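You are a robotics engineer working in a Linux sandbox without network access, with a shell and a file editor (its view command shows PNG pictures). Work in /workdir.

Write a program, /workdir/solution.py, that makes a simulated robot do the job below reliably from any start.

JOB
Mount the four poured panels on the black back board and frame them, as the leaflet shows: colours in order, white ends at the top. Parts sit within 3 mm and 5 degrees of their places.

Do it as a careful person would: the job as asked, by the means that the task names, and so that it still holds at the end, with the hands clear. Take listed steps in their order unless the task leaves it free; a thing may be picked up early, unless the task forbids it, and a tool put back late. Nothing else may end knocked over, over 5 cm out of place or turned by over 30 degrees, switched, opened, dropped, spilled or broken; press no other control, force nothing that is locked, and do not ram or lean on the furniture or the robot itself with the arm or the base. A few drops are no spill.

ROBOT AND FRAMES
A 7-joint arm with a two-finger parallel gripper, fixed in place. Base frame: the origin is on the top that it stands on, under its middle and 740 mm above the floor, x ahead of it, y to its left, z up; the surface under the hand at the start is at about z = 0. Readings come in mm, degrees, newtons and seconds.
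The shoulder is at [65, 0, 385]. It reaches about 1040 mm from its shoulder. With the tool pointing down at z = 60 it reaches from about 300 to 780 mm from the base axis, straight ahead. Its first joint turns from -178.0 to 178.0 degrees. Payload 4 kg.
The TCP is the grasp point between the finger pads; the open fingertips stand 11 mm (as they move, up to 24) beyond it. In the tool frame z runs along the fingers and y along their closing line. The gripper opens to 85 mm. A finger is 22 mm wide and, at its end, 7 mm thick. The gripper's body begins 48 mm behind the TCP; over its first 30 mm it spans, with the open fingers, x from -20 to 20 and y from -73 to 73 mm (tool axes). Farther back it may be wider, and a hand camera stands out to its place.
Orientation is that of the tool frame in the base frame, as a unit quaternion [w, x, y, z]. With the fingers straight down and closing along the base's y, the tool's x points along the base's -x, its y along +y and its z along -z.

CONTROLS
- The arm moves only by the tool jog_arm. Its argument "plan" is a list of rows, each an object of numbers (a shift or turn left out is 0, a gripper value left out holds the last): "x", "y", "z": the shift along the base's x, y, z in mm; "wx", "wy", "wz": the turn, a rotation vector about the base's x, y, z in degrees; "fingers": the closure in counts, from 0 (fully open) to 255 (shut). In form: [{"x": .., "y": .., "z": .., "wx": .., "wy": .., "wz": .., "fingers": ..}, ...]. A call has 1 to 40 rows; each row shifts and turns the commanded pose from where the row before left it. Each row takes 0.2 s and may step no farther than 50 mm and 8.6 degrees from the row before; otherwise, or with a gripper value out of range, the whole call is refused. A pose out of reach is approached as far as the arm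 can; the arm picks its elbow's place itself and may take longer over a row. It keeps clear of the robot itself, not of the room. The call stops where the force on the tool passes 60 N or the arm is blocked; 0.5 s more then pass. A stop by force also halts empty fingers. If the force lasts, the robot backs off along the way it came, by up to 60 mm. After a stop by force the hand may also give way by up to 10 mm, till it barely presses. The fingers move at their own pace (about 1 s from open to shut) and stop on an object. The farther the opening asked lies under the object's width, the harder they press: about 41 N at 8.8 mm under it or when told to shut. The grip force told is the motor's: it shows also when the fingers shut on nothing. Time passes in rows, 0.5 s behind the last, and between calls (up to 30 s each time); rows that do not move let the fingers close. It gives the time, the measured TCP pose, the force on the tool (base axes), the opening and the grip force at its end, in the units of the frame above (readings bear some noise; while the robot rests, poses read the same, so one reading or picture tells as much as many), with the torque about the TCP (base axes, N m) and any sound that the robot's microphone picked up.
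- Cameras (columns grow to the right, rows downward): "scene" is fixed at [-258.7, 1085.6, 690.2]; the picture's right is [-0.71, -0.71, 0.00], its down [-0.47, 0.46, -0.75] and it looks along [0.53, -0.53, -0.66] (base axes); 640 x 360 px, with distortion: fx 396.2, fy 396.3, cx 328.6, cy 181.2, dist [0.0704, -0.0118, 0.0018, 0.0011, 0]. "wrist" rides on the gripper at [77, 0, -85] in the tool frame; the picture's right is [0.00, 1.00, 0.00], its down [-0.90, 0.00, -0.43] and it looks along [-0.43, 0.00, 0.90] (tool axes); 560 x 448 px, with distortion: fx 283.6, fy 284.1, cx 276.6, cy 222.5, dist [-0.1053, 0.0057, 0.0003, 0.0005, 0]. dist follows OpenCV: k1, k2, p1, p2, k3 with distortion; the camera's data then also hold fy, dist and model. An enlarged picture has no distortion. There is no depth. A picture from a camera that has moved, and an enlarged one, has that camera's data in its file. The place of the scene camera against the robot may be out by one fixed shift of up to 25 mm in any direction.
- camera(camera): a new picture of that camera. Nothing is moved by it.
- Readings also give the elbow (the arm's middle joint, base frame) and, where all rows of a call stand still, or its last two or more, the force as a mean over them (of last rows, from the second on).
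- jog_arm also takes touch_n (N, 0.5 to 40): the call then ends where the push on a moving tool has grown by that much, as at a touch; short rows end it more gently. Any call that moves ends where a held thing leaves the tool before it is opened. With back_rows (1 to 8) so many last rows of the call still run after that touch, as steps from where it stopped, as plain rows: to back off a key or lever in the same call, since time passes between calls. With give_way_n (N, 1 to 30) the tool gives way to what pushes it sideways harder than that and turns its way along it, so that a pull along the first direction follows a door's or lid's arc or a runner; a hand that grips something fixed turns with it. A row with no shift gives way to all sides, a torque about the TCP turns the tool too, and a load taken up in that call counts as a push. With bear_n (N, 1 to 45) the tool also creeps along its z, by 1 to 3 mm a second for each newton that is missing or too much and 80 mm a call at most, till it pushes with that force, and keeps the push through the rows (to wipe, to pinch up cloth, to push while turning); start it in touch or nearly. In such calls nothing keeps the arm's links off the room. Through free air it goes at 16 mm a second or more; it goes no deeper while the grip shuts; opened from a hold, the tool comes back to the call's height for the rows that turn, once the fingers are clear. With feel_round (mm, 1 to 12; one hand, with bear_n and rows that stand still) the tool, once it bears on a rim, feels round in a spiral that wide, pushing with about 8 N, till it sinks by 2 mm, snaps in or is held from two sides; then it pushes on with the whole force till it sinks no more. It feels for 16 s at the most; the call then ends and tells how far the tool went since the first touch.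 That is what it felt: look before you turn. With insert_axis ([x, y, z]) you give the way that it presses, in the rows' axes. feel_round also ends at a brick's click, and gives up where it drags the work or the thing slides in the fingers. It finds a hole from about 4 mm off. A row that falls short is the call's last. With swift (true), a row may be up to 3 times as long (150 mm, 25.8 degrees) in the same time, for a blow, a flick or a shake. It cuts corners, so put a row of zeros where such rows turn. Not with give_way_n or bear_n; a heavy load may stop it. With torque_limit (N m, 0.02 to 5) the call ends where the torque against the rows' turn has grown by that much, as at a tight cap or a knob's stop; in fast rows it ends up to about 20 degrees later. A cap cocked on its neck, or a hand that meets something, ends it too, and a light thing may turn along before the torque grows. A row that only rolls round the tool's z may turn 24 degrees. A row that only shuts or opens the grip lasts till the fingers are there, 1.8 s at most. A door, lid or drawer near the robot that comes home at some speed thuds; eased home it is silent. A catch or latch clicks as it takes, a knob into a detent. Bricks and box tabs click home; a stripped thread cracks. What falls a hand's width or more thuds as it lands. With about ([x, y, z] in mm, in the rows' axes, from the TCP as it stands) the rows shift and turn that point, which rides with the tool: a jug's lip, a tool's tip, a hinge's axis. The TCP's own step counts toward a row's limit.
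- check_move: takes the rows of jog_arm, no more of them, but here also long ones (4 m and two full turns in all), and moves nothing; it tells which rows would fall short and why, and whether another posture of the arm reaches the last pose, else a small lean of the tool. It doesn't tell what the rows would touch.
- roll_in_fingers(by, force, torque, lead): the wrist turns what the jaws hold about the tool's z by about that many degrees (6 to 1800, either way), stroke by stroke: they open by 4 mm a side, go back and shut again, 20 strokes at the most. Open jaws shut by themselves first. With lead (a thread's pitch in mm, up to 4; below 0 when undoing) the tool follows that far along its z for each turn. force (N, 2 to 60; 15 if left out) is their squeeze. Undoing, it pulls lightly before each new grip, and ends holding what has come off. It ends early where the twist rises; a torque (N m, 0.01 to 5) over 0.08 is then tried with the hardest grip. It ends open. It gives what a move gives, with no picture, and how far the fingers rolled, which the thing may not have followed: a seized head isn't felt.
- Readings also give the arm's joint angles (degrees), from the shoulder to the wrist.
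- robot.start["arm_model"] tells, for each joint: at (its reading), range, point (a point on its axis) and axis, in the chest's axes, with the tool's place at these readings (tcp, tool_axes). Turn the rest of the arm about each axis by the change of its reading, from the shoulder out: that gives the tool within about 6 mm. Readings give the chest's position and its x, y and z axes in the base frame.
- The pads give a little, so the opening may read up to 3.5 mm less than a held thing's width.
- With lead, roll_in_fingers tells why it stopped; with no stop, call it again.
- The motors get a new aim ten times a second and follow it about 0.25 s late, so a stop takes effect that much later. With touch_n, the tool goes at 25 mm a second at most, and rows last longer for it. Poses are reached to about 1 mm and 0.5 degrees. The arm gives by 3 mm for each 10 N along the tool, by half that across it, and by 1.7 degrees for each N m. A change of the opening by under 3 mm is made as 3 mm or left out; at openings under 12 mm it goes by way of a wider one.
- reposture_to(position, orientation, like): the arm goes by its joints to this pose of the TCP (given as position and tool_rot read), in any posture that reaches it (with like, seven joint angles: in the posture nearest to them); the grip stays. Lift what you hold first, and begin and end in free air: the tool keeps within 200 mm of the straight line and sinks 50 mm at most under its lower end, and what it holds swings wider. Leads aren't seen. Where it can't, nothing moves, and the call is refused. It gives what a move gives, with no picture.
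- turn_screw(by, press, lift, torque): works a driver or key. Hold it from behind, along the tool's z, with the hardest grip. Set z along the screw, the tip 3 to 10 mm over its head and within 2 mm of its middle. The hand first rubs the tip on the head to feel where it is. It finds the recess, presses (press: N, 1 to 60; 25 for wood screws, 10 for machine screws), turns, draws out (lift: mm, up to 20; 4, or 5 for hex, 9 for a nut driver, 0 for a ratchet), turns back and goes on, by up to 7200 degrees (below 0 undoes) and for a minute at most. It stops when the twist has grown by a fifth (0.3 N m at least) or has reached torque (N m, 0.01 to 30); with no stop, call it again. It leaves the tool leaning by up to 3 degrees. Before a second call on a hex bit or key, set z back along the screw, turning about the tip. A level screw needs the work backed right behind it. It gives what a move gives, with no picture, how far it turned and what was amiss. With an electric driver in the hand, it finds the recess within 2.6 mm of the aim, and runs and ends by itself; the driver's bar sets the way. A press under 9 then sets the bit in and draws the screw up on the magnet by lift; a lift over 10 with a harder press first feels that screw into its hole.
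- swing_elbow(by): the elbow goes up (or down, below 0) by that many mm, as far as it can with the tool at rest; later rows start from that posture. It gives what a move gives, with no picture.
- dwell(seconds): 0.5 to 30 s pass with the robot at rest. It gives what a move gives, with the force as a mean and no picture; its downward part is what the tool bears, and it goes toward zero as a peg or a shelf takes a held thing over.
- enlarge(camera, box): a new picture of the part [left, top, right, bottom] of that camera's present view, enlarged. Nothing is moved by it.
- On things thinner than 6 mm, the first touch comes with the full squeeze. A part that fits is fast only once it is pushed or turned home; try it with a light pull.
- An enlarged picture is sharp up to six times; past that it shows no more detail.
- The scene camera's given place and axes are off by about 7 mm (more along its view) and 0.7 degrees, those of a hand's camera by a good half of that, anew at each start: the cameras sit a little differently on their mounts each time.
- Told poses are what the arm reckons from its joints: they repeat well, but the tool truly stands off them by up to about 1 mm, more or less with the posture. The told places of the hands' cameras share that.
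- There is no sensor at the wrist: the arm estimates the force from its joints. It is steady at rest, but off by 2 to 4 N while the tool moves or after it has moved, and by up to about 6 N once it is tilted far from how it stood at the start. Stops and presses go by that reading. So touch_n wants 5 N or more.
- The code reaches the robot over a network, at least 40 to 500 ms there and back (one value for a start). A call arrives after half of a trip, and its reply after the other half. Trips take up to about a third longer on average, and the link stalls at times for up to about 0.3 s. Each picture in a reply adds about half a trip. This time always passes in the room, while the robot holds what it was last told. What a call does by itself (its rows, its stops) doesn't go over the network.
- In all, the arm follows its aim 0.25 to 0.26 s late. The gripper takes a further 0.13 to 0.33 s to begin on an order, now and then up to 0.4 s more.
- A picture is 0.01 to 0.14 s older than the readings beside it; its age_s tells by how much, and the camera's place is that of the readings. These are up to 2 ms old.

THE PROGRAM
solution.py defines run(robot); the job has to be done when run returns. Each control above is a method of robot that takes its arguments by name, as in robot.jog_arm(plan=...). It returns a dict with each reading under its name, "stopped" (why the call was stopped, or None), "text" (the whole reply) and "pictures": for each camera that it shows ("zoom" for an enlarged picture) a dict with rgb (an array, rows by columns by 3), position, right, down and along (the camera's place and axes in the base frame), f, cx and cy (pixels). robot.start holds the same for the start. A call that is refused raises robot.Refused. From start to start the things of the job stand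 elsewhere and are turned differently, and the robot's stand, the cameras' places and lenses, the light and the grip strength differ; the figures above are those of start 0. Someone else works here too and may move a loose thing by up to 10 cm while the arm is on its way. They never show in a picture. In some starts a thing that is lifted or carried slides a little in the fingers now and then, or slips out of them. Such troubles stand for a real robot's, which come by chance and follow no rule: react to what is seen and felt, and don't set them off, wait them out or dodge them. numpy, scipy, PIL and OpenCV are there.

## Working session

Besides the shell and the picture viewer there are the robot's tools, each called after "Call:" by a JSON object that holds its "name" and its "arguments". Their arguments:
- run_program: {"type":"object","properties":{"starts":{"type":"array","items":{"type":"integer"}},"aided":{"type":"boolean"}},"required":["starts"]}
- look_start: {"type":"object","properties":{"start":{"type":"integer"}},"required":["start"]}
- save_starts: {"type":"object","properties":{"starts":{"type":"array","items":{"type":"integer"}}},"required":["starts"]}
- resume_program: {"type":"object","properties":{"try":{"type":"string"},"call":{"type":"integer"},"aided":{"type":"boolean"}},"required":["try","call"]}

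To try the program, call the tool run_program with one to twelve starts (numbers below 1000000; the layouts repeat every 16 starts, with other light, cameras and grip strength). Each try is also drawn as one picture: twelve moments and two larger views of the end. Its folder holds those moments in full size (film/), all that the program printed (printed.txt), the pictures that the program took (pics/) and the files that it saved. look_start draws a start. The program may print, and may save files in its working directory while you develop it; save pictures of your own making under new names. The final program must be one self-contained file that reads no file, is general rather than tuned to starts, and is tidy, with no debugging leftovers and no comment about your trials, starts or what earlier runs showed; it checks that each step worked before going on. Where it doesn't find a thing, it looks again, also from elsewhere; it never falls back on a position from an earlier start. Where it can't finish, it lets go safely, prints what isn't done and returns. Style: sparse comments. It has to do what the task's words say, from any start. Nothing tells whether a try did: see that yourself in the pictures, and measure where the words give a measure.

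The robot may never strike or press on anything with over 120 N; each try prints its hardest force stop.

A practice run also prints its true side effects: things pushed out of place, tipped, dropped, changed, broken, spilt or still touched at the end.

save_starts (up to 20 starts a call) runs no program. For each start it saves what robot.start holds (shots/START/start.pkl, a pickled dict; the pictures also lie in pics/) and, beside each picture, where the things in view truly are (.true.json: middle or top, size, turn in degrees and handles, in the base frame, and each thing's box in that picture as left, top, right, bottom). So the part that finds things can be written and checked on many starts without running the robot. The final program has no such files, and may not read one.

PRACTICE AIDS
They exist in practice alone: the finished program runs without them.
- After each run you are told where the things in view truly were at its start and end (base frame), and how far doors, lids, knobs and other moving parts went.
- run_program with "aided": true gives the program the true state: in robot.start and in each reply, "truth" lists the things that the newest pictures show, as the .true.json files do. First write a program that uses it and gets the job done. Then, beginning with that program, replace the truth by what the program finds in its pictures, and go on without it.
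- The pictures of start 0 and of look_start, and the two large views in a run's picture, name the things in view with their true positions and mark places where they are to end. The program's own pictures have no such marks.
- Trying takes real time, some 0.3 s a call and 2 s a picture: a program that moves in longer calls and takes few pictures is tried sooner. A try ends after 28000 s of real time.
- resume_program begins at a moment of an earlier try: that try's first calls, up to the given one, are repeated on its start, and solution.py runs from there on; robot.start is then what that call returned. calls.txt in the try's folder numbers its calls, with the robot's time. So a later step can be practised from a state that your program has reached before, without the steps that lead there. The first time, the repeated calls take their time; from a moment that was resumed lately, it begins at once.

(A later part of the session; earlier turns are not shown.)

```bash
cd /workdir && ls && wc -l v.py r.py && cat v.py
```

```text
__pycache__
ba.py
ba4.pkl
build.sh
cal.pkl
dev.py
dev_drop.py
dev_tip.py
dr.py
e1.py
e2.py
e3.py
e4.py
e5.py
e6.py
h.py
lay.py
lib0.py
m_scene.png
m_wrist.png
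mkres.py
o1.txt
o2.txt
parts.pkl
pics
r.py
r_v1.py
r_v2.py
r_v3a.py
r_v4.py
r_v5.py
replay.py
runs
shots
sm.sh
solution.py
st.py
start0
t.py
t1.png
t2.png
t2.py
tab.py
tab2.py
tv1.py
tv10.py
tv2.py
tv3.py
tv4.py
tv5.py
tv6.py
tv7.py
tv8.py
tv9.py
v.py
v_v1.py
v_v2.py
v_v3a.py
v_v4.py
v_v5.py
  686 v.py
  889 r.py
 1575 total
"""Mount four poured panels on a pegged back board and frame them with four mitred rails.

Lengths are in mm and angles in degrees. Poses are 4 x 4 matrices in the base frame.
"""
import itertools
from collections import namedtuple
from contextlib import suppress
from functools import lru_cache

import cv2
import numpy as np
from scipy.optimize import least_squares
from scipy.spatial import ConvexHull
from scipy.spatial.transform import Rotation


# ---------------------------------------------------------------- geometry

def pose(x=0., y=0., z=0., yaw=0., pitch=0., roll=0.):
    T = np.eye(4)
    T[:3, :3] = Rotation.from_euler('ZYX', [yaw, pitch, roll], degrees=True).as_matrix()
    T[:3, 3] = x, y, z
    return T


def twist(v):
    T = np.eye(4)
    T[:3, :3] = Rotation.from_rotvec(v[3:], degrees=True).as_matrix()
    T[:3, 3] = v[:3]
    return T


def untwist(T):
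    return np.r_[T[:3, 3], Rotation.from_matrix(T[:3, :3]).as_rotvec(degrees=True)]


def inv(T):
    return np.linalg.inv(T)


def apply(T, points):
    return np.asarray(points, float) @ T[:3, :3].T + T[:3, 3]


def shifted(T, d):
    T = T.copy()
    T[:3, 3] += d
    return T


def heading(T):
    return np.degrees(np.arctan2(T[1, 0], T[0, 0]))


def slope(T):
    return np.degrees(np.arccos(np.clip(T[2, 2], -1, 1)))


def level(T):
    return pose(*T[:2, 3], 0, heading(T))


def wrap(angle):
    return (angle + 180) % 360 - 180


def norm(v):
    return np.linalg.norm(v, axis=-1)


def ramp(x, low, high):
    return np.clip((x - low) / (high - low), 0, 1)


def first(pair):
    return pair[0]


def grid(*axes):
    return np.array(list(itertools.product(*axes)), float)


class Solid:
    """A convex body, with its edges cut into short segments."""

    def __init__(self, corners, step=11.):
        self.corners = np.asarray(corners, float)
        planes = ConvexHull(self.corners).equations
        self.planes = planes[np.unique(planes.round(5) + 0., axis=0, return_index=True)[1]]
        on = abs(self.corners @ self.planes[:, :3].T + self.planes[:, 3]) < 1e-3
        mid, half, faces = [], [], []
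        for i, j in itertools.combinations(range(len(on)), 2):
            shared = np.nonzero(on[i] & on[j])[0]
            if len(shared) == 2:
                a, d = self.corners[i], self.corners[j] - self.corners[i]
                count = max(2, round(norm(d) / step))
                margin = min(1.5 / norm(d), .2)
                cuts = np.linspace(margin, 1 - margin, count + 1)
                for t0, t1 in zip(cuts, cuts[1:]):
                    mid.append(a + d * (t0 + t1) / 2)
                    half.append(d * (t1 - t0) / 2)
                    faces.append(shared)
        self.mid, self.half, self.faces = np.array(mid), np.array(half), np.array(faces)
        self.skin = np.vstack([self.corners, self.mid])

    def distance(self, T, points):
        """Lower bound of the points' distance from the body; below zero inside it."""
        return (apply(inv(T), points) @ self.planes[:, :3].T + self.planes[:, 3]).max(-1)

    def hides(self, T, eye, points, margin=1.):
        back = inv(T)
        eye = apply(back, eye)
        gap = eye @ self.planes[:, :3].T + self.planes[:, 3] - margin
        rate = (apply(back, points) - eye) @ self.planes[:, :3].T
        t = -gap / np.where(abs(rate) < 1e-9, 1e-9, rate)
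        enter = np.where(rate < 0, t, 0).max(-1)
        return enter < np.where(rate < 0, 1, t).min(-1).clip(max=1)

    def edges(self, T, eye, outline_only=False):
        """Middles, half lengths and weights of the edge segments that face the eye."""
        ray = apply(inv(T), eye) - self.mid
        facing = np.einsum('nfk,nk->nf', self.planes[self.faces, :3], ray / norm(ray)[:, None])
        outline = (facing.max(1) > 0) & (facing.min(1) <= 0)
        crease = (facing.min(1) > 0) & (not outline_only)
        keep = outline | crease
        weight = np.where(abs(facing).min(1) < .07, .3, 1.) * np.where(facing.max(1) < .12, .3, 1.)
        return self.mid[keep], self.half[keep], weight[keep]


def block(x, y, z):
    return Solid(grid([-x / 2, x / 2], [-y / 2, y / 2], [-z / 2, z / 2]))


def mitred(length):
    """A rail; its long, outer face is at +y."""
    return Solid([[sx * (length / 2 - cut), y, z] for sx in (-1, 1)
                  for cut, y in ((0, 7.9), (15.8, -7.9)) for z in (-11, 11)])


# ---------------------------------------------------------------- the kit, as the leaflet shows it

BOARD_THICK, PEG_TOP, PEG_RADIUS, TRAY_TOP = 11., 20., 3., 9.
BOARD = Solid(grid([-135, 135], [-95, 95], [0, BOARD_THICK]))
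TRAY = Solid(grid([-160, 160], [-120, 120], [0, TRAY_TOP]), step=25.)
PEG = Solid(grid([-PEG_RADIUS, PEG_RADIUS], [-PEG_RADIUS, PEG_RADIUS], [BOARD_THICK, PEG_TOP]))
PEGS = np.vstack([grid([-x, x], [-y, y], [0]) for x, y in ((28, 40), (84, 40), (90, 87), (127, 50))])
PANEL = block(129.5, 41.5, 16)  # its white end is at +x
COLOURS = ('teal', 'purple', 'pink', 'gold')
SOLIDS = {**dict.fromkeys(COLOURS, PANEL), 'long': mitred(267.8), 'short': mitred(187.8)}
HOLE_X = {**dict.fromkeys(COLOURS, 40.), 'long': 90., 'short': 50.}
# The leaflet leans back from its front edge and faces +x.
LEAFLET = Solid([[x, y, z] for x, z in ((0, 0), (-134, 265), (-136, 265), (-193, 0)) for y in (-210, 210)], step=30.)


def size(kind):
    return np.ptp(SOLIDS[kind].corners, axis=0)


# ---------------------------------------------------------------- the hand

CAMERA = np.array([77., 0., -85.])
CAMERA_BODY = Solid(grid([55, 95], [-48, 48], [-110, -75]))
# Balls (x, y, z, radius) around the hand, its camera and the wrist.
HAND_BALLS = np.array([[0, 30, 0, 26], [0, -30, 0, 26], [0, 42, -58, 34], [0, -42, -58, 34], [0, 0, -115, 50],
                       [77, 22, -100, 33], [77, -22, -100, 33], [0, 0, -185, 72], [0, 0, -250, 55], [0, 0, -310, 62]])


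def finger_reach(width):
    """How far the fingertips stand beyond the TCP at this opening."""
    return np.sqrt(57 ** 2 - (width / 2 - 5.5) ** 2) - 32.4


@lru_cache(maxsize=None)
def hand_solids(width):
    tip, w = finger_reach(width), width / 2
    sections = ([(11, w, tip), (11, w + 7.5, tip), (11, w, tip - 17), (11, w + 7.5, tip - 17)],
                [(11, w, tip - 17), (11, w + 13, tip - 17), (11, w, tip - 38), (14, w + 22, tip - 38)],
                [(19, w + 1, tip - 41), (14, w + 32, tip - 47), (19, 7, -78), (14, 68, -68), (14, 68, -90)])
    solids = [Solid([[sx * x, side * y, z] for x, y, z in section for sx in (-1, 1)], step=6.)
              for section in sections for side in (-1, 1)]
    return solids + [Solid(grid([-20, 20], [-25, 25], [-50, -70])), Solid(grid([-36, 36], [-42, 42], [-70, -150]))]


@lru_cache(maxsize=None)
def hand_skin(width):
    return np.vstack([solid.skin for solid in (*hand_solids(width), CAMERA_BODY)])


# ---------------------------------------------------------------- pictures

class View:
    """A picture and its camera. `mount` corrects the told camera pose, `grey` the colour cast."""

    def __init__(self, picture, mount=np.eye(4), grey=(0., 0.), blockers=()):
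        axes = np.array([picture['right'], picture['down'], picture['along']], float).T
        self.told = np.eye(4)
        self.told[:3, :3] = Rotation.from_matrix(axes).as_matrix()
        self.told[:3, 3] = picture['position']
        self.set_mount(mount)
        self.focal = np.array([picture['f'], picture.get('fy', picture['f'])], float)
        self.centre = np.array([picture['cx'], picture['cy']], float)
        self.dist = np.asarray(picture.get('dist', np.zeros(5)), float)
        self.rgb = cv2.GaussianBlur(np.asarray(picture['rgb'], np.float32), (0, 0), .6)
        self.extent = np.array(self.rgb.shape[1::-1])
        self.grey, self.blockers = grey, list(blockers)

    def set_mount(self, mount):
        self.pose = self.told @ mount
        self.eye = self.pose[:3, 3]

    def project(self, points):
        c = (points - self.eye) @ self.pose[:3, :3]
        depth = np.maximum(c[..., 2], 1.)
        x, y = c[..., 0] / depth, c[..., 1] / depth
        k1, k2, p1, p2, k3 = self.dist
        r2 = np.minimum(x * x + y * y, 2.5)
        gain = 1 + r2 * (k1 + r2 * (k2 + r2 * k3))
        return np.stack([x * gain + 2 * p1 * x * y + p2 * (r2 + 2 * x * x),
                         y * gain + 2 * p2 * x * y + p1 * (r2 + 2 * y * y)], -1) * self.focal + self.centre

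    def sees(self, points, bodies=(), border=3):
        u = self.project(points)
        seen = ((u > border) & (u < self.extent - 1 - border)).all(-1)
        for solid, T in [*self.blockers, *bodies]:
            if seen.any():
                seen[seen] = ~solid.hides(T, self.eye, points[seen])
        return seen

    def pixels(self, u):
        flat = u.reshape(len(u), -1, 2).astype(np.float32)
        rgb = cv2.remap(self.rgb, flat, None, cv2.INTER_LINEAR, borderMode=cv2.BORDER_REPLICATE)
        return rgb.reshape(*u.shape[:-1], 3)

    def tones(self, points):
        """Log brightness, log red over green and log green over blue at these points."""
        r, g, b = np.moveaxis(np.log(self.pixels(self.project(points)) + 8), -1, 0)
        return g, r - g - self.grey[0], g - b - self.grey[1]

    def box(self, points, margin=8):
        u = self.project(points)
        low = np.clip(u.min(0) - margin, 0, self.extent - 40)
        high = np.clip(u.max(0) + margin, low + 40, self.extent)
        return [int(v) for v in (*low, *high)]


def likeness(kind, a, b):
    """How much the two colour ratios look like this material, from 0 to 1."""
    if kind == 'teal':
        return ramp(-a, .08, .2) * ramp(-a - abs(b), 0, .05)
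    if kind == 'purple':
        return ramp(-b, .06, .18) * ramp(-.9 * b - a, 0, .04) * ramp(a, -.1, -.04)
    if kind == 'pink':
        return ramp(a, .06, .18) * ramp(a + .9 * b, 0, .04) * ramp(-b - .15 * a, -.04, .01)
    if kind == 'gold':
        return ramp(b - np.maximum(2 * a, .32), 0, .15) * ramp(a, 0, .06)
    if kind == 'white':
        return ramp(np.hypot(a, .6 * (b - .04)), .11, .06)
    if kind == 'tray':
        return ramp(a, .05, .09) * ramp(a, .24, .19) * ramp(b, .11, .17) * ramp(b, .5, .4)
    return ramp(a, .17, .24) * ramp(b - .6 * a, 0, .06) * ramp(2.3 * a - b, 0, .1)


# ---------------------------------------------------------------- rough search on a level plane

def scan(view, centre, radius, z, layers, score, angles, cell=2.5, count=3):
    """Best (score, pose) of a pattern of boxes, slid and turned over the plane at height z."""
    n = int(radius / cell)
    steps = np.arange(-n, n + 1) * cell
    xs, ys = np.meshgrid(steps, steps)
    points = np.dstack([xs + centre[0], ys + centre[1], np.full_like(xs, z)])
    few = points[::3, ::3]
    seen = cv2.resize(view.sees(few).astype(np.float32), xs.shape) > .5
    maps = np.dstack([m * seen for m in layers(*view.tones(points))] + [seen]).astype(np.float32)
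    pad = int(190 / cell)
    found = []
    for angle in angles:
        turn = cv2.getRotationMatrix2D((n, n), float(angle), 1.)
        turn[:, 2] += pad
        sums = cv2.integral(cv2.warpAffine(maps, turn, (2 * (n + pad) + 1,) * 2), sdepth=cv2.CV_32F)

        def mean(layer, x0, x1, y0, y1):
            i0, i1, j0, j1 = (pad + int(np.floor(v / cell + 1)) for v in (x0, x1, y0, y1))
            part = lambda j, i: sums[j:j + 2 * n + 1, i:i + 2 * n + 1, layer]
            return (part(j1, i1) - part(j0, i1) - part(j1, i0) + part(j0, i0)) / ((i1 - i0) * (j1 - j0))

        values = score(mean).astype(np.float32)
        for _ in range(count):
            _, best, _, at = cv2.minMaxLoc(values)
            found.append((best, pose(*centre[:2], z, angle) @ pose(steps[at[0]], steps[at[1]])))
            cv2.circle(values, at, int(25 / cell), -9., -1)
    found.sort(key=first, reverse=True)
    distinct = []
    for value, T in found:
        if len(distinct) < count and all(norm(T[:2, 3] - U[:2, 3]) > 28 for _, U in distinct):
            distinct.append((value, T))
    return distinct


def rim(mean, layer, x, y, depth):
    return [mean(layer, x, x + depth, -y, y), mean(layer, -x - depth, -x, -y, y),
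            mean(layer, -x, x, y, y + depth), mean(layer, -x, x, -y - depth, -y)]


def spot_board(view, centre, radius, cell=4.):
    def score(mean):
        inside = np.max([mean(0, x, x + 120, y, y + 80) for x in (-120, 0) for y in (-80, 0)], 0)
        around = np.sort([(light + 1e-3) / (seen + 1e-3) for light, seen in
                          zip(rim(mean, 0, 142, 102, 14), rim(mean, -1, 142, 102, 14))], 0)
        whole = mean(-1, -125, 125, -85, 85) > .97
        return whole * (around[:3].mean(0) - inside - 2 * mean(1, -120, 120, -80, 80))

    layers = lambda light, a, b: [light - 3, ramp(np.hypot(a, b), .2, .4)]
    found = scan(view, centre, radius, BOARD_THICK, layers, score, range(0, 180, 4), cell, count=6)
    return [shifted(T, (0, 0, -BOARD_THICK)) for value, T in found if value > .2]


def spot_trays(view, centre, radius, cell=5.):
    def score(mean):
        return mean(0, -155, 155, -115, 115) - np.mean(rim(mean, 0, 165, 125, 20), 0)

    layers = lambda light, a, b: [np.maximum(likeness('tray', a, b), likeness('long', a, b))]
    found = scan(view, centre, radius, TRAY_TOP, layers, score, range(0, 180, 3), cell, count=12)
    trays = []
    for value, T in found:
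        if value > .45 and all(norm(T[:2, 3] - U[:2, 3]) > 220 for U in trays):
            trays.append(shifted(T, (0, 0, -TRAY_TOP)))
    return trays[:2]


def spot_leaflet(view, board, known=None):
    """Score and pose of the likeliest white sheet near the board, and the best score close to the known pose."""
    def sheet(across, up):
        return np.array([[-135 * u / 297, a, 265 * u / 297] for a in across for u in up])

    wide, high = np.linspace(-190, 190, 9), np.linspace(20, 277, 7)
    inner = np.vstack([sheet(wide, [5, 292]), sheet([-205, 205], high)])
    outer = np.vstack([sheet(wide, [-7, 304]), sheet([-217, 217], high)])
    drawing = sheet(np.linspace(85, 175, 8), np.linspace(35, 65, 3))

    def best(candidates):
        turn = np.exp(1j * np.radians(candidates[:, 2:]))

        def tones(points):
            flat = candidates[:, :1] + 1j * candidates[:, 1:2] + turn * (points[:, 0] + 1j * points[:, 1])
            return view.tones(np.dstack([flat.real, flat.imag, 0 * flat.real + points[:, 2]]))

        light, a, b = tones(inner)
        value = np.clip(light - tones(outer)[0], -.2, .25).mean(1) - .3 * ramp(np.hypot(a, b), .15, .3).mean(1)
        value += .1 * ramp(np.hypot(*tones(drawing)[1:]), .15, .4).mean(1)
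< truncated lines 415-427 >
...at + fine) for _, at in sorted(found, key=first)[-6:]), key=first)
    return value, pose(x, y, 0, yaw), 0. if known is None else best(np.r_[known[:2, 3], heading(known)] + fine)[0]


def spot_parts(view, kind, centre, radius, z=19., cell=2.5, count=3):
    """Level guesses at parts of this kind, as (score, pose)."""
    half = size(kind)[0] / 2

    def panel(mean):
        paint = mean(0, -65, 20, -20, 20)
        beside = mean(0, -65, 20, 27, 37) + mean(0, -65, 20, -37, -27) + mean(0, -80, -70, -20, 20)
        return (paint - .4 * beside) * (.7 + .3 * mean(1, 35, 62, -17, 17))

    def rail(mean):
        thirds = np.linspace(14 - half, half - 14, 4)
        inside = np.array([mean(0, x0, x1, -7, 7) for x0, x1 in zip(thirds, thirds[1:])])
        beside = mean(0, -half, half, 13, 22) + mean(0, -half, half, -22, -13)
        beyond = mean(0, half + 2, half + 24, -6, 6) + mean(0, -half - 24, -half - 2, -6, 6)
        return .7 * inside.mean(0) + .3 * inside.min(0) - .3 * beside - .35 * beyond

    layers = lambda light, a, b: [likeness(kind, a, b), likeness('white', a, b)]
    if kind in COLOURS:
        found = scan(view, centre, radius, z, layers, panel, range(0, 360, 6), cell, count)
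    else:
        found = scan(view, centre, radius, z, layers, rail, np.arange(0, 180, 2.5), cell, count)
    return [f for f in found if f[0] > (.1 if kind in COLOURS else .3)]


# ---------------------------------------------------------------- fitting models to edges

OPPONENT = np.array([[1 / 3, 1 / 3, 1 / 3], [1.6, -1.6, 0], [0, 1., -1.]], np.float32)
FINE = (2., 1., .5, .3, .2)  # how far an edge may lie off the model, round by round


def edge_peaks(view, mid, half, reach, peaks=4):
    """The strongest edges across each segment: their offsets in mm and their strengths."""
    along = view.project(mid[:, None] + half[:, None] * np.linspace(-1, 1, 9)[:, None])
    at = along[:, 4]
    tangent = along[:, -1] - along[:, 0]
    normal = tangent[:, ::-1] * [1, -1] / (norm(tangent)[:, None] + 1e-9)
    gradient = np.einsum('nkj,nj->nk', view.project(mid[:, None] + .1 * np.eye(3)) - at[:, None], normal) / .1
    scale = norm(gradient) + 1e-9
    n = int(np.clip(reach * np.median(scale), 2, 40)) + 3
    across = np.arange(-n, n + 1)[:, None] * normal[:, None, None]
    profile = view.pixels(along[:, :, None] + across).mean(1) @ OPPONENT.T
    change = norm(profile[:, 2:] - profile[:, :-2])
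    level = profile[..., 0].mean(1, keepdims=True) + 25
    before, here, after = change[:, :-2], change[:, 1:-1], change[:, 2:]
    strength = np.where((here > before) & (here >= after), here / level, 0)
    offset = np.arange(2 - n, n - 1) + .5 * (after - before) / np.maximum(2 * here - before - after, 1e-6)
    best = np.argsort(-strength, axis=1)[:, :peaks]
    strength = np.take_along_axis(strength, best, 1)
    offset = np.where(strength > 0, np.take_along_axis(offset, best, 1), 0)
    return dict(offset=offset / scale[:, None], strength=strength ** 2 / (strength ** 2 + .07 ** 2),
                direction=gradient / scale[:, None], scale=scale, at=at, normal=normal)


def measure(model, T, views, reach):
    """Edge evidence of all views for a model, which lists its segments for a view and a pose."""
    rows = []
    for index, view in enumerate(views):
        mid, half, weight = model(view, T)
        if len(mid):
            row = edge_peaks(view, apply(T, mid), half @ T[:3, :3].T, reach)
            rows.append(dict(row, mid=mid, half=half, weight=weight, view=np.full(len(mid), index)))
    return {key: np.concatenate([row[key] for row in rows]) for key in rows[0]} if rows else None


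def match(evidence, moved, spread):
    """For each segment the likeliest edge's offset, and the trust in it."""
    sigma = np.maximum(spread, .7 / evidence['scale'])[:, None]
    odds = evidence['strength'] * np.exp(-.5 * ((evidence['offset'] - moved[:, None]) / sigma) ** 2)
    total = odds.sum(1)
    sharp = odds ** 2 + 1e-30
    return (sharp * evidence['offset']).sum(1) / sharp.sum(1), total / (total + .25)


def fit(model, T, views, leeway, spreads=(3., 1.5, .7, .3)):
    """Move a model onto the edges in the views. `leeway` bounds each of its six freedoms."""
    stiffness = np.diag(1 / np.square(leeway, dtype=float))
    prior, evidence = T, None
    for spread in spreads:
        evidence = measure(model, T, views, 2.5 * spread + .5)
        if evidence is None:
            break
        d = evidence['direction'] @ T[:3, :3]
        J = np.hstack([d, np.radians(np.cross(evidence['mid'], d))])
        noise = np.maximum(.5 * spread + .1, .5 / evidence['scale'])
        pull, step = untwist(inv(T) @ prior), np.zeros(6)
        for _ in range(5):
            target, trust = match(evidence, J @ step, spread)
            JW = J.T * (trust * evidence['weight'] / noise ** 2)
            step = np.linalg.solve(JW @ J + stiffness, JW @ target + stiffness @ pull)
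        T = T @ twist(step)
        evidence['target'], evidence['trust'] = match(evidence, J @ step, spread)
        miss = abs(evidence['offset'] - (J @ step)[:, None]) / np.maximum(.5, 1.2 / evidence['scale'])[:, None]
        evidence['hit'] = (evidence['strength'] * ramp(miss, 1.5, .5)).max(1)
    return T, evidence


def share(evidence, chosen=True):
    """The share of the chosen segments that lie on an edge."""
    if evidence is None:
        return 0.
    weight = evidence['weight'] * chosen
    return float(weight @ evidence['hit'] / (weight.sum() + .5))


def best_fit(fits):
    return max(fits, key=lambda result: share(result[1]))


def solid_model(solid, others=(), outline_only=False):
    def model(view, T):
        mid, half, weight = solid.edges(T, view.eye, outline_only)
        seen = view.sees(apply(T, mid), others)
        return mid[seen], half[seen], weight[seen]
    return model


def board_model(mounted=()):
    """The board's outline, the pegs' rims and the parts on it, given as (kind, pose on the board)."""
    turn = np.radians(np.arange(0, 360, 45))
    ring = np.c_[np.cos(turn), np.sin(turn), 0 * turn]
    rims = (PEGS[:, None] + ring * PEG_RADIUS + [0, 0, PEG_TOP - 1]).reshape(-1, 3)
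    tangents = np.tile(ring[:, [1, 0, 2]] * [-.5, .5, 0], (len(PEGS), 1))

    def model(view, T):
        bodies = [(SOLIDS[kind], T @ place) for kind, place in mounted]
        mid, half, weight = BOARD.edges(T, view.eye, outline_only=True)
        groups = [(mid, half, weight, bodies), (rims, tangents, np.full(len(rims), .6), bodies)]
        for i, (kind, place) in enumerate(mounted):
            mid, half, weight = SOLIDS[kind].edges(T @ place, view.eye, outline_only=True)
            groups.append((apply(place, mid), half @ place[:3, :3].T, .2 * weight, bodies[:i] + bodies[i + 1:]))
        seen = np.concatenate([view.sees(apply(T, group[0]), group[3]) for group in groups])
        return [np.concatenate([group[k] for group in groups])[seen] for k in range(3)]
    return model


def on_pegs(evidence):
    return norm(evidence['half']) < 1


def calibrate(views, fits):
    """The camera's true mount and the board's pose that explain all views of the board."""
    mount, T = np.eye(4), level(fits[-1][0])
    for _ in range(2):
        def residuals(v):
            rows = [v[:6] / [6, 6, 6, 1, 1, 1]]
            for view, (_, e) in zip(views, fits):
                view.set_mount(twist(v[:6]))
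                u = view.project(apply(T @ pose(v[6], v[7], 0, v[8]), e['mid']))
                error = ((u - e['at']) * e['normal']).sum(1) / e['scale'] - e['target']
                rows.append(error * np.sqrt(e['trust'] * e['weight']) / .3)
            return np.concatenate(rows)

        solution = least_squares(residuals, np.r_[untwist(mount), 0, 0, 0], loss='soft_l1')
        v = solution.x
        error = .3 * np.median(abs(residuals(v)))
        mount, T = twist(v[:6]), T @ pose(v[6], v[7], 0, v[8])
        fits = [fit(board_model(), T, [view], [1, 1, 1, .3, .3, .3], (.7, .3)) for view in views]
    return mount, T, error


# ---------------------------------------------------------------- parts in pictures

def surface_points(kind, T, view):
    """Points on the faces that the view sees; of a panel's poured face only the painted stretch."""
    length, width, height = size(kind)
    xs = np.linspace(-.38 * length, .38 * length, 15)
    eye = apply(inv(T), view.eye)
    faces = []
    for axis, extent, other in ((2, height, width), (1, width, height)):
        side = np.sign(eye[axis])
        if abs(eye[axis]) - extent / 2 > .25 * norm(eye):
            painted = xs[xs < 12] if kind in COLOURS and axis == 2 and side > 0 else xs
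            across = np.linspace(-.3 * other, .3 * other, 5)
            flat = [side * extent / 2]
            faces.append(grid(painted, across, flat) if axis == 2 else grid(painted, flat, across))
    points = apply(T, np.vstack(faces)) if faces else np.zeros((0, 3))
    return points[view.sees(points)]


def colour_share(kind, T, views, points=None):
    values = []
    for view in views:
        at = surface_points(kind, T, view) if points is None else apply(T, points)
        at = at[view.sees(at)]
        if len(at):
            values.append(likeness(kind, *view.tones(at)[1:]))
    return float(np.concatenate(values).mean()) if values else 0.


def at_ends(evidence):
    return abs(evidence['half'][:, 0]) < .9 * norm(evidence['half'])


def end_to_end(evidence):
    """From 0 to 1: how well the sides and the ends of a part lie on edges in the first view."""
    if evidence is None:
        return 0.
    ends, chosen = at_ends(evidence), evidence['view'] == 0
    return .6 * share(evidence, chosen & ~ends) + .4 * share(evidence, chosen & ends)


def grade(kind, T, views, evidence):
    """From 0 to 1: how well a fitted part agrees with the pictures in its edges, ends and colour."""
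    if evidence is None:
        return 0.
    ends = [share(evidence, at_ends(evidence) & (side * evidence['mid'][:, 0] > 0)) for side in (-1, 1)]
    value = .5 * share(evidence, ~at_ends(evidence)) + .15 * max(ends) + .35 * min(ends)
    value *= ramp(colour_share(kind, T, views), *((-.05, .2) if kind in COLOURS else (0, .5)))
    if kind in COLOURS and abs(T[2, 2]) > .5:
        up = np.sign(T[2, 2])
        painted = colour_share(kind, T, views, grid([48, 52, 56, 60], [-12, -6, 0, 6, 12], [8 * up]))
        value *= 1 - .7 * (painted if up > 0 else 1 - painted)
    return float(value)


def quarter_turns(T):
    """By how many quarter turns a part is rolled about its length."""
    return round(np.degrees(np.arctan2(T[2, 1], T[2, 2])) / 90) % 4


def section(kind, T):
    """Width and height of a part as it lies."""
    return size(kind)[1:][::-1 if quarter_turns(T) % 2 else 1]


def lies_flat(T):
    return slope(T @ pose(roll=-90 * quarter_turns(T))) < 1


def rolled(leeway, turns):
    """A leeway for an upright part, in the axes of one that is rolled by so many quarter turns."""
    return np.take(leeway, [0, 2, 1, 3, 5, 4] if turns % 2 else range(6))


def leeway_of(T, flat):
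    return rolled((15, 15, .7, .1, .1, 10), quarter_turns(T)) if flat else (15, 15, 10, 8, 8, 10)


def fit_part(kind, guesses, views, others, flat, enough=.8):
    """The best (grade, pose) reached from these guesses."""
    model = solid_model(SOLIDS[kind], others)
    results = []
    for guess in guesses:
        T, evidence = fit(model, guess, views, leeway_of(guess, flat))
        results.append((grade(kind, T, views, evidence), T))
        if results[-1][0] > enough:
            break
    for _, guess in sorted(results, key=first, reverse=True)[:3]:
        T, evidence = fit(model, guess, views, leeway_of(guess, flat), (1.5, .7, .3))
        results.append((grade(kind, T, views, evidence), T))
    return max(results, key=first)


def at_height(T, eye, z):
    """The same guess, moved along the line of sight to another height."""
    ray = T[:3, 3] - eye
    return shifted(T, ray * (z - T[2, 3]) / ray[2])


def flat_guesses(kind, T, eye, floor, rolls):
    guesses = []
    for roll, x in grid(rolls, [0, 6, -6] + [-22] * (kind in COLOURS and any(rolls))):
        for flip in (0,) if kind in COLOURS or abs(roll) == 90 else (0, 180):
            rest = floor + section(kind, pose(roll=roll))[1] / 2
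            guesses.append(at_height(pose(*T[:3, 3], heading(T)), eye, rest) @ pose(x, yaw=flip, roll=roll))
    return guesses


def tilted_guesses(kind, T, eye):
    guesses = []
    for floor, pitch in ((5, 0), (20, 0), (30, 0), (6, 3), (6, -3), (14, 7), (14, -7), (22, 12), (22, -12)):
        for roll in (0, 16, -16) if kind in COLOURS else (0, 25, -25, 90, -90):
            base = at_height(pose(*T[:3, 3], heading(T)), eye, floor + section(kind, pose(roll=roll))[1] / 2)
            for flip in (0,) if kind in COLOURS or abs(roll) == 90 else (0, 180):
                guesses.append(base @ pose(pitch=pitch) @ pose(yaw=flip, roll=roll))
    return guesses


def identify(kind, guess, views, others=(), thorough=True):
    """Grade and pose of the part near a guess. Flat and upright goes first unless the pictures say otherwise."""
    def lying(near, rolls):
        on_tray, on_table = (fit_part(kind, flat_guesses(kind, near, eye, floor, rolls), views, others, True)
                             for floor in (TRAY_TOP, 0))
        return on_table if on_table[0] > on_tray[0] + (.03 if thorough else .1) else on_tray

    eye = views[0].eye
    value, T = lying(guess, [0])
    if value > (.8 if thorough else .6):
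        return value, T
    free, U = fit_part(kind, [guess, T] + tilted_guesses(kind, guess, eye) * thorough, views, others, False)
    rivals = [(value, T), (free - .1, U), lying(U, [0])]
    for near in (guess, U)[:1 + thorough]:
        tumbled, V = lying(near, [90, -90, 180] if kind in COLOURS else [90, -90])
        rivals.append((tumbled - .05, V))
    return max(rivals, key=first)


def holes(kind, T):
    return apply(T, grid([-HOLE_X[kind], HOLE_X[kind]], [0], [-size(kind)[2] / 2]))


def hole_darkness(kind, T, view):
    """How much darker than the face beside them the holes look; None if the view does not show them."""
    centres = holes(kind, T)
    rays = view.eye - centres
    centres = centres[(rays @ -T[:3, 2] / norm(rays) > .25) & view.sees(centres)]
    if not len(centres):
        return None
    inside, beside = ((view.tones(centres[:, None] + grid(xs, [-1, 0, 1], [0]) @ T[:3, :3].T)[0]).mean(1)
                      for xs in ([-1.5, 0, 1.5], [-10, -7, 7, 10]))
    return (beside - inside).min()


def holes_down(kind, T, views):
    """Of the two poses that a part's shape leaves open, the one that agrees with where its holes are seen."""
    def support(U):
        seen = [darkness for darkness in (hole_darkness(kind, U, view) for view in views) if darkness is not None]
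        log('holes', seen)  #DEV
        return max(seen) - .15 if seen else 0

    return max(T, T @ pose(pitch=180), key=support)
```

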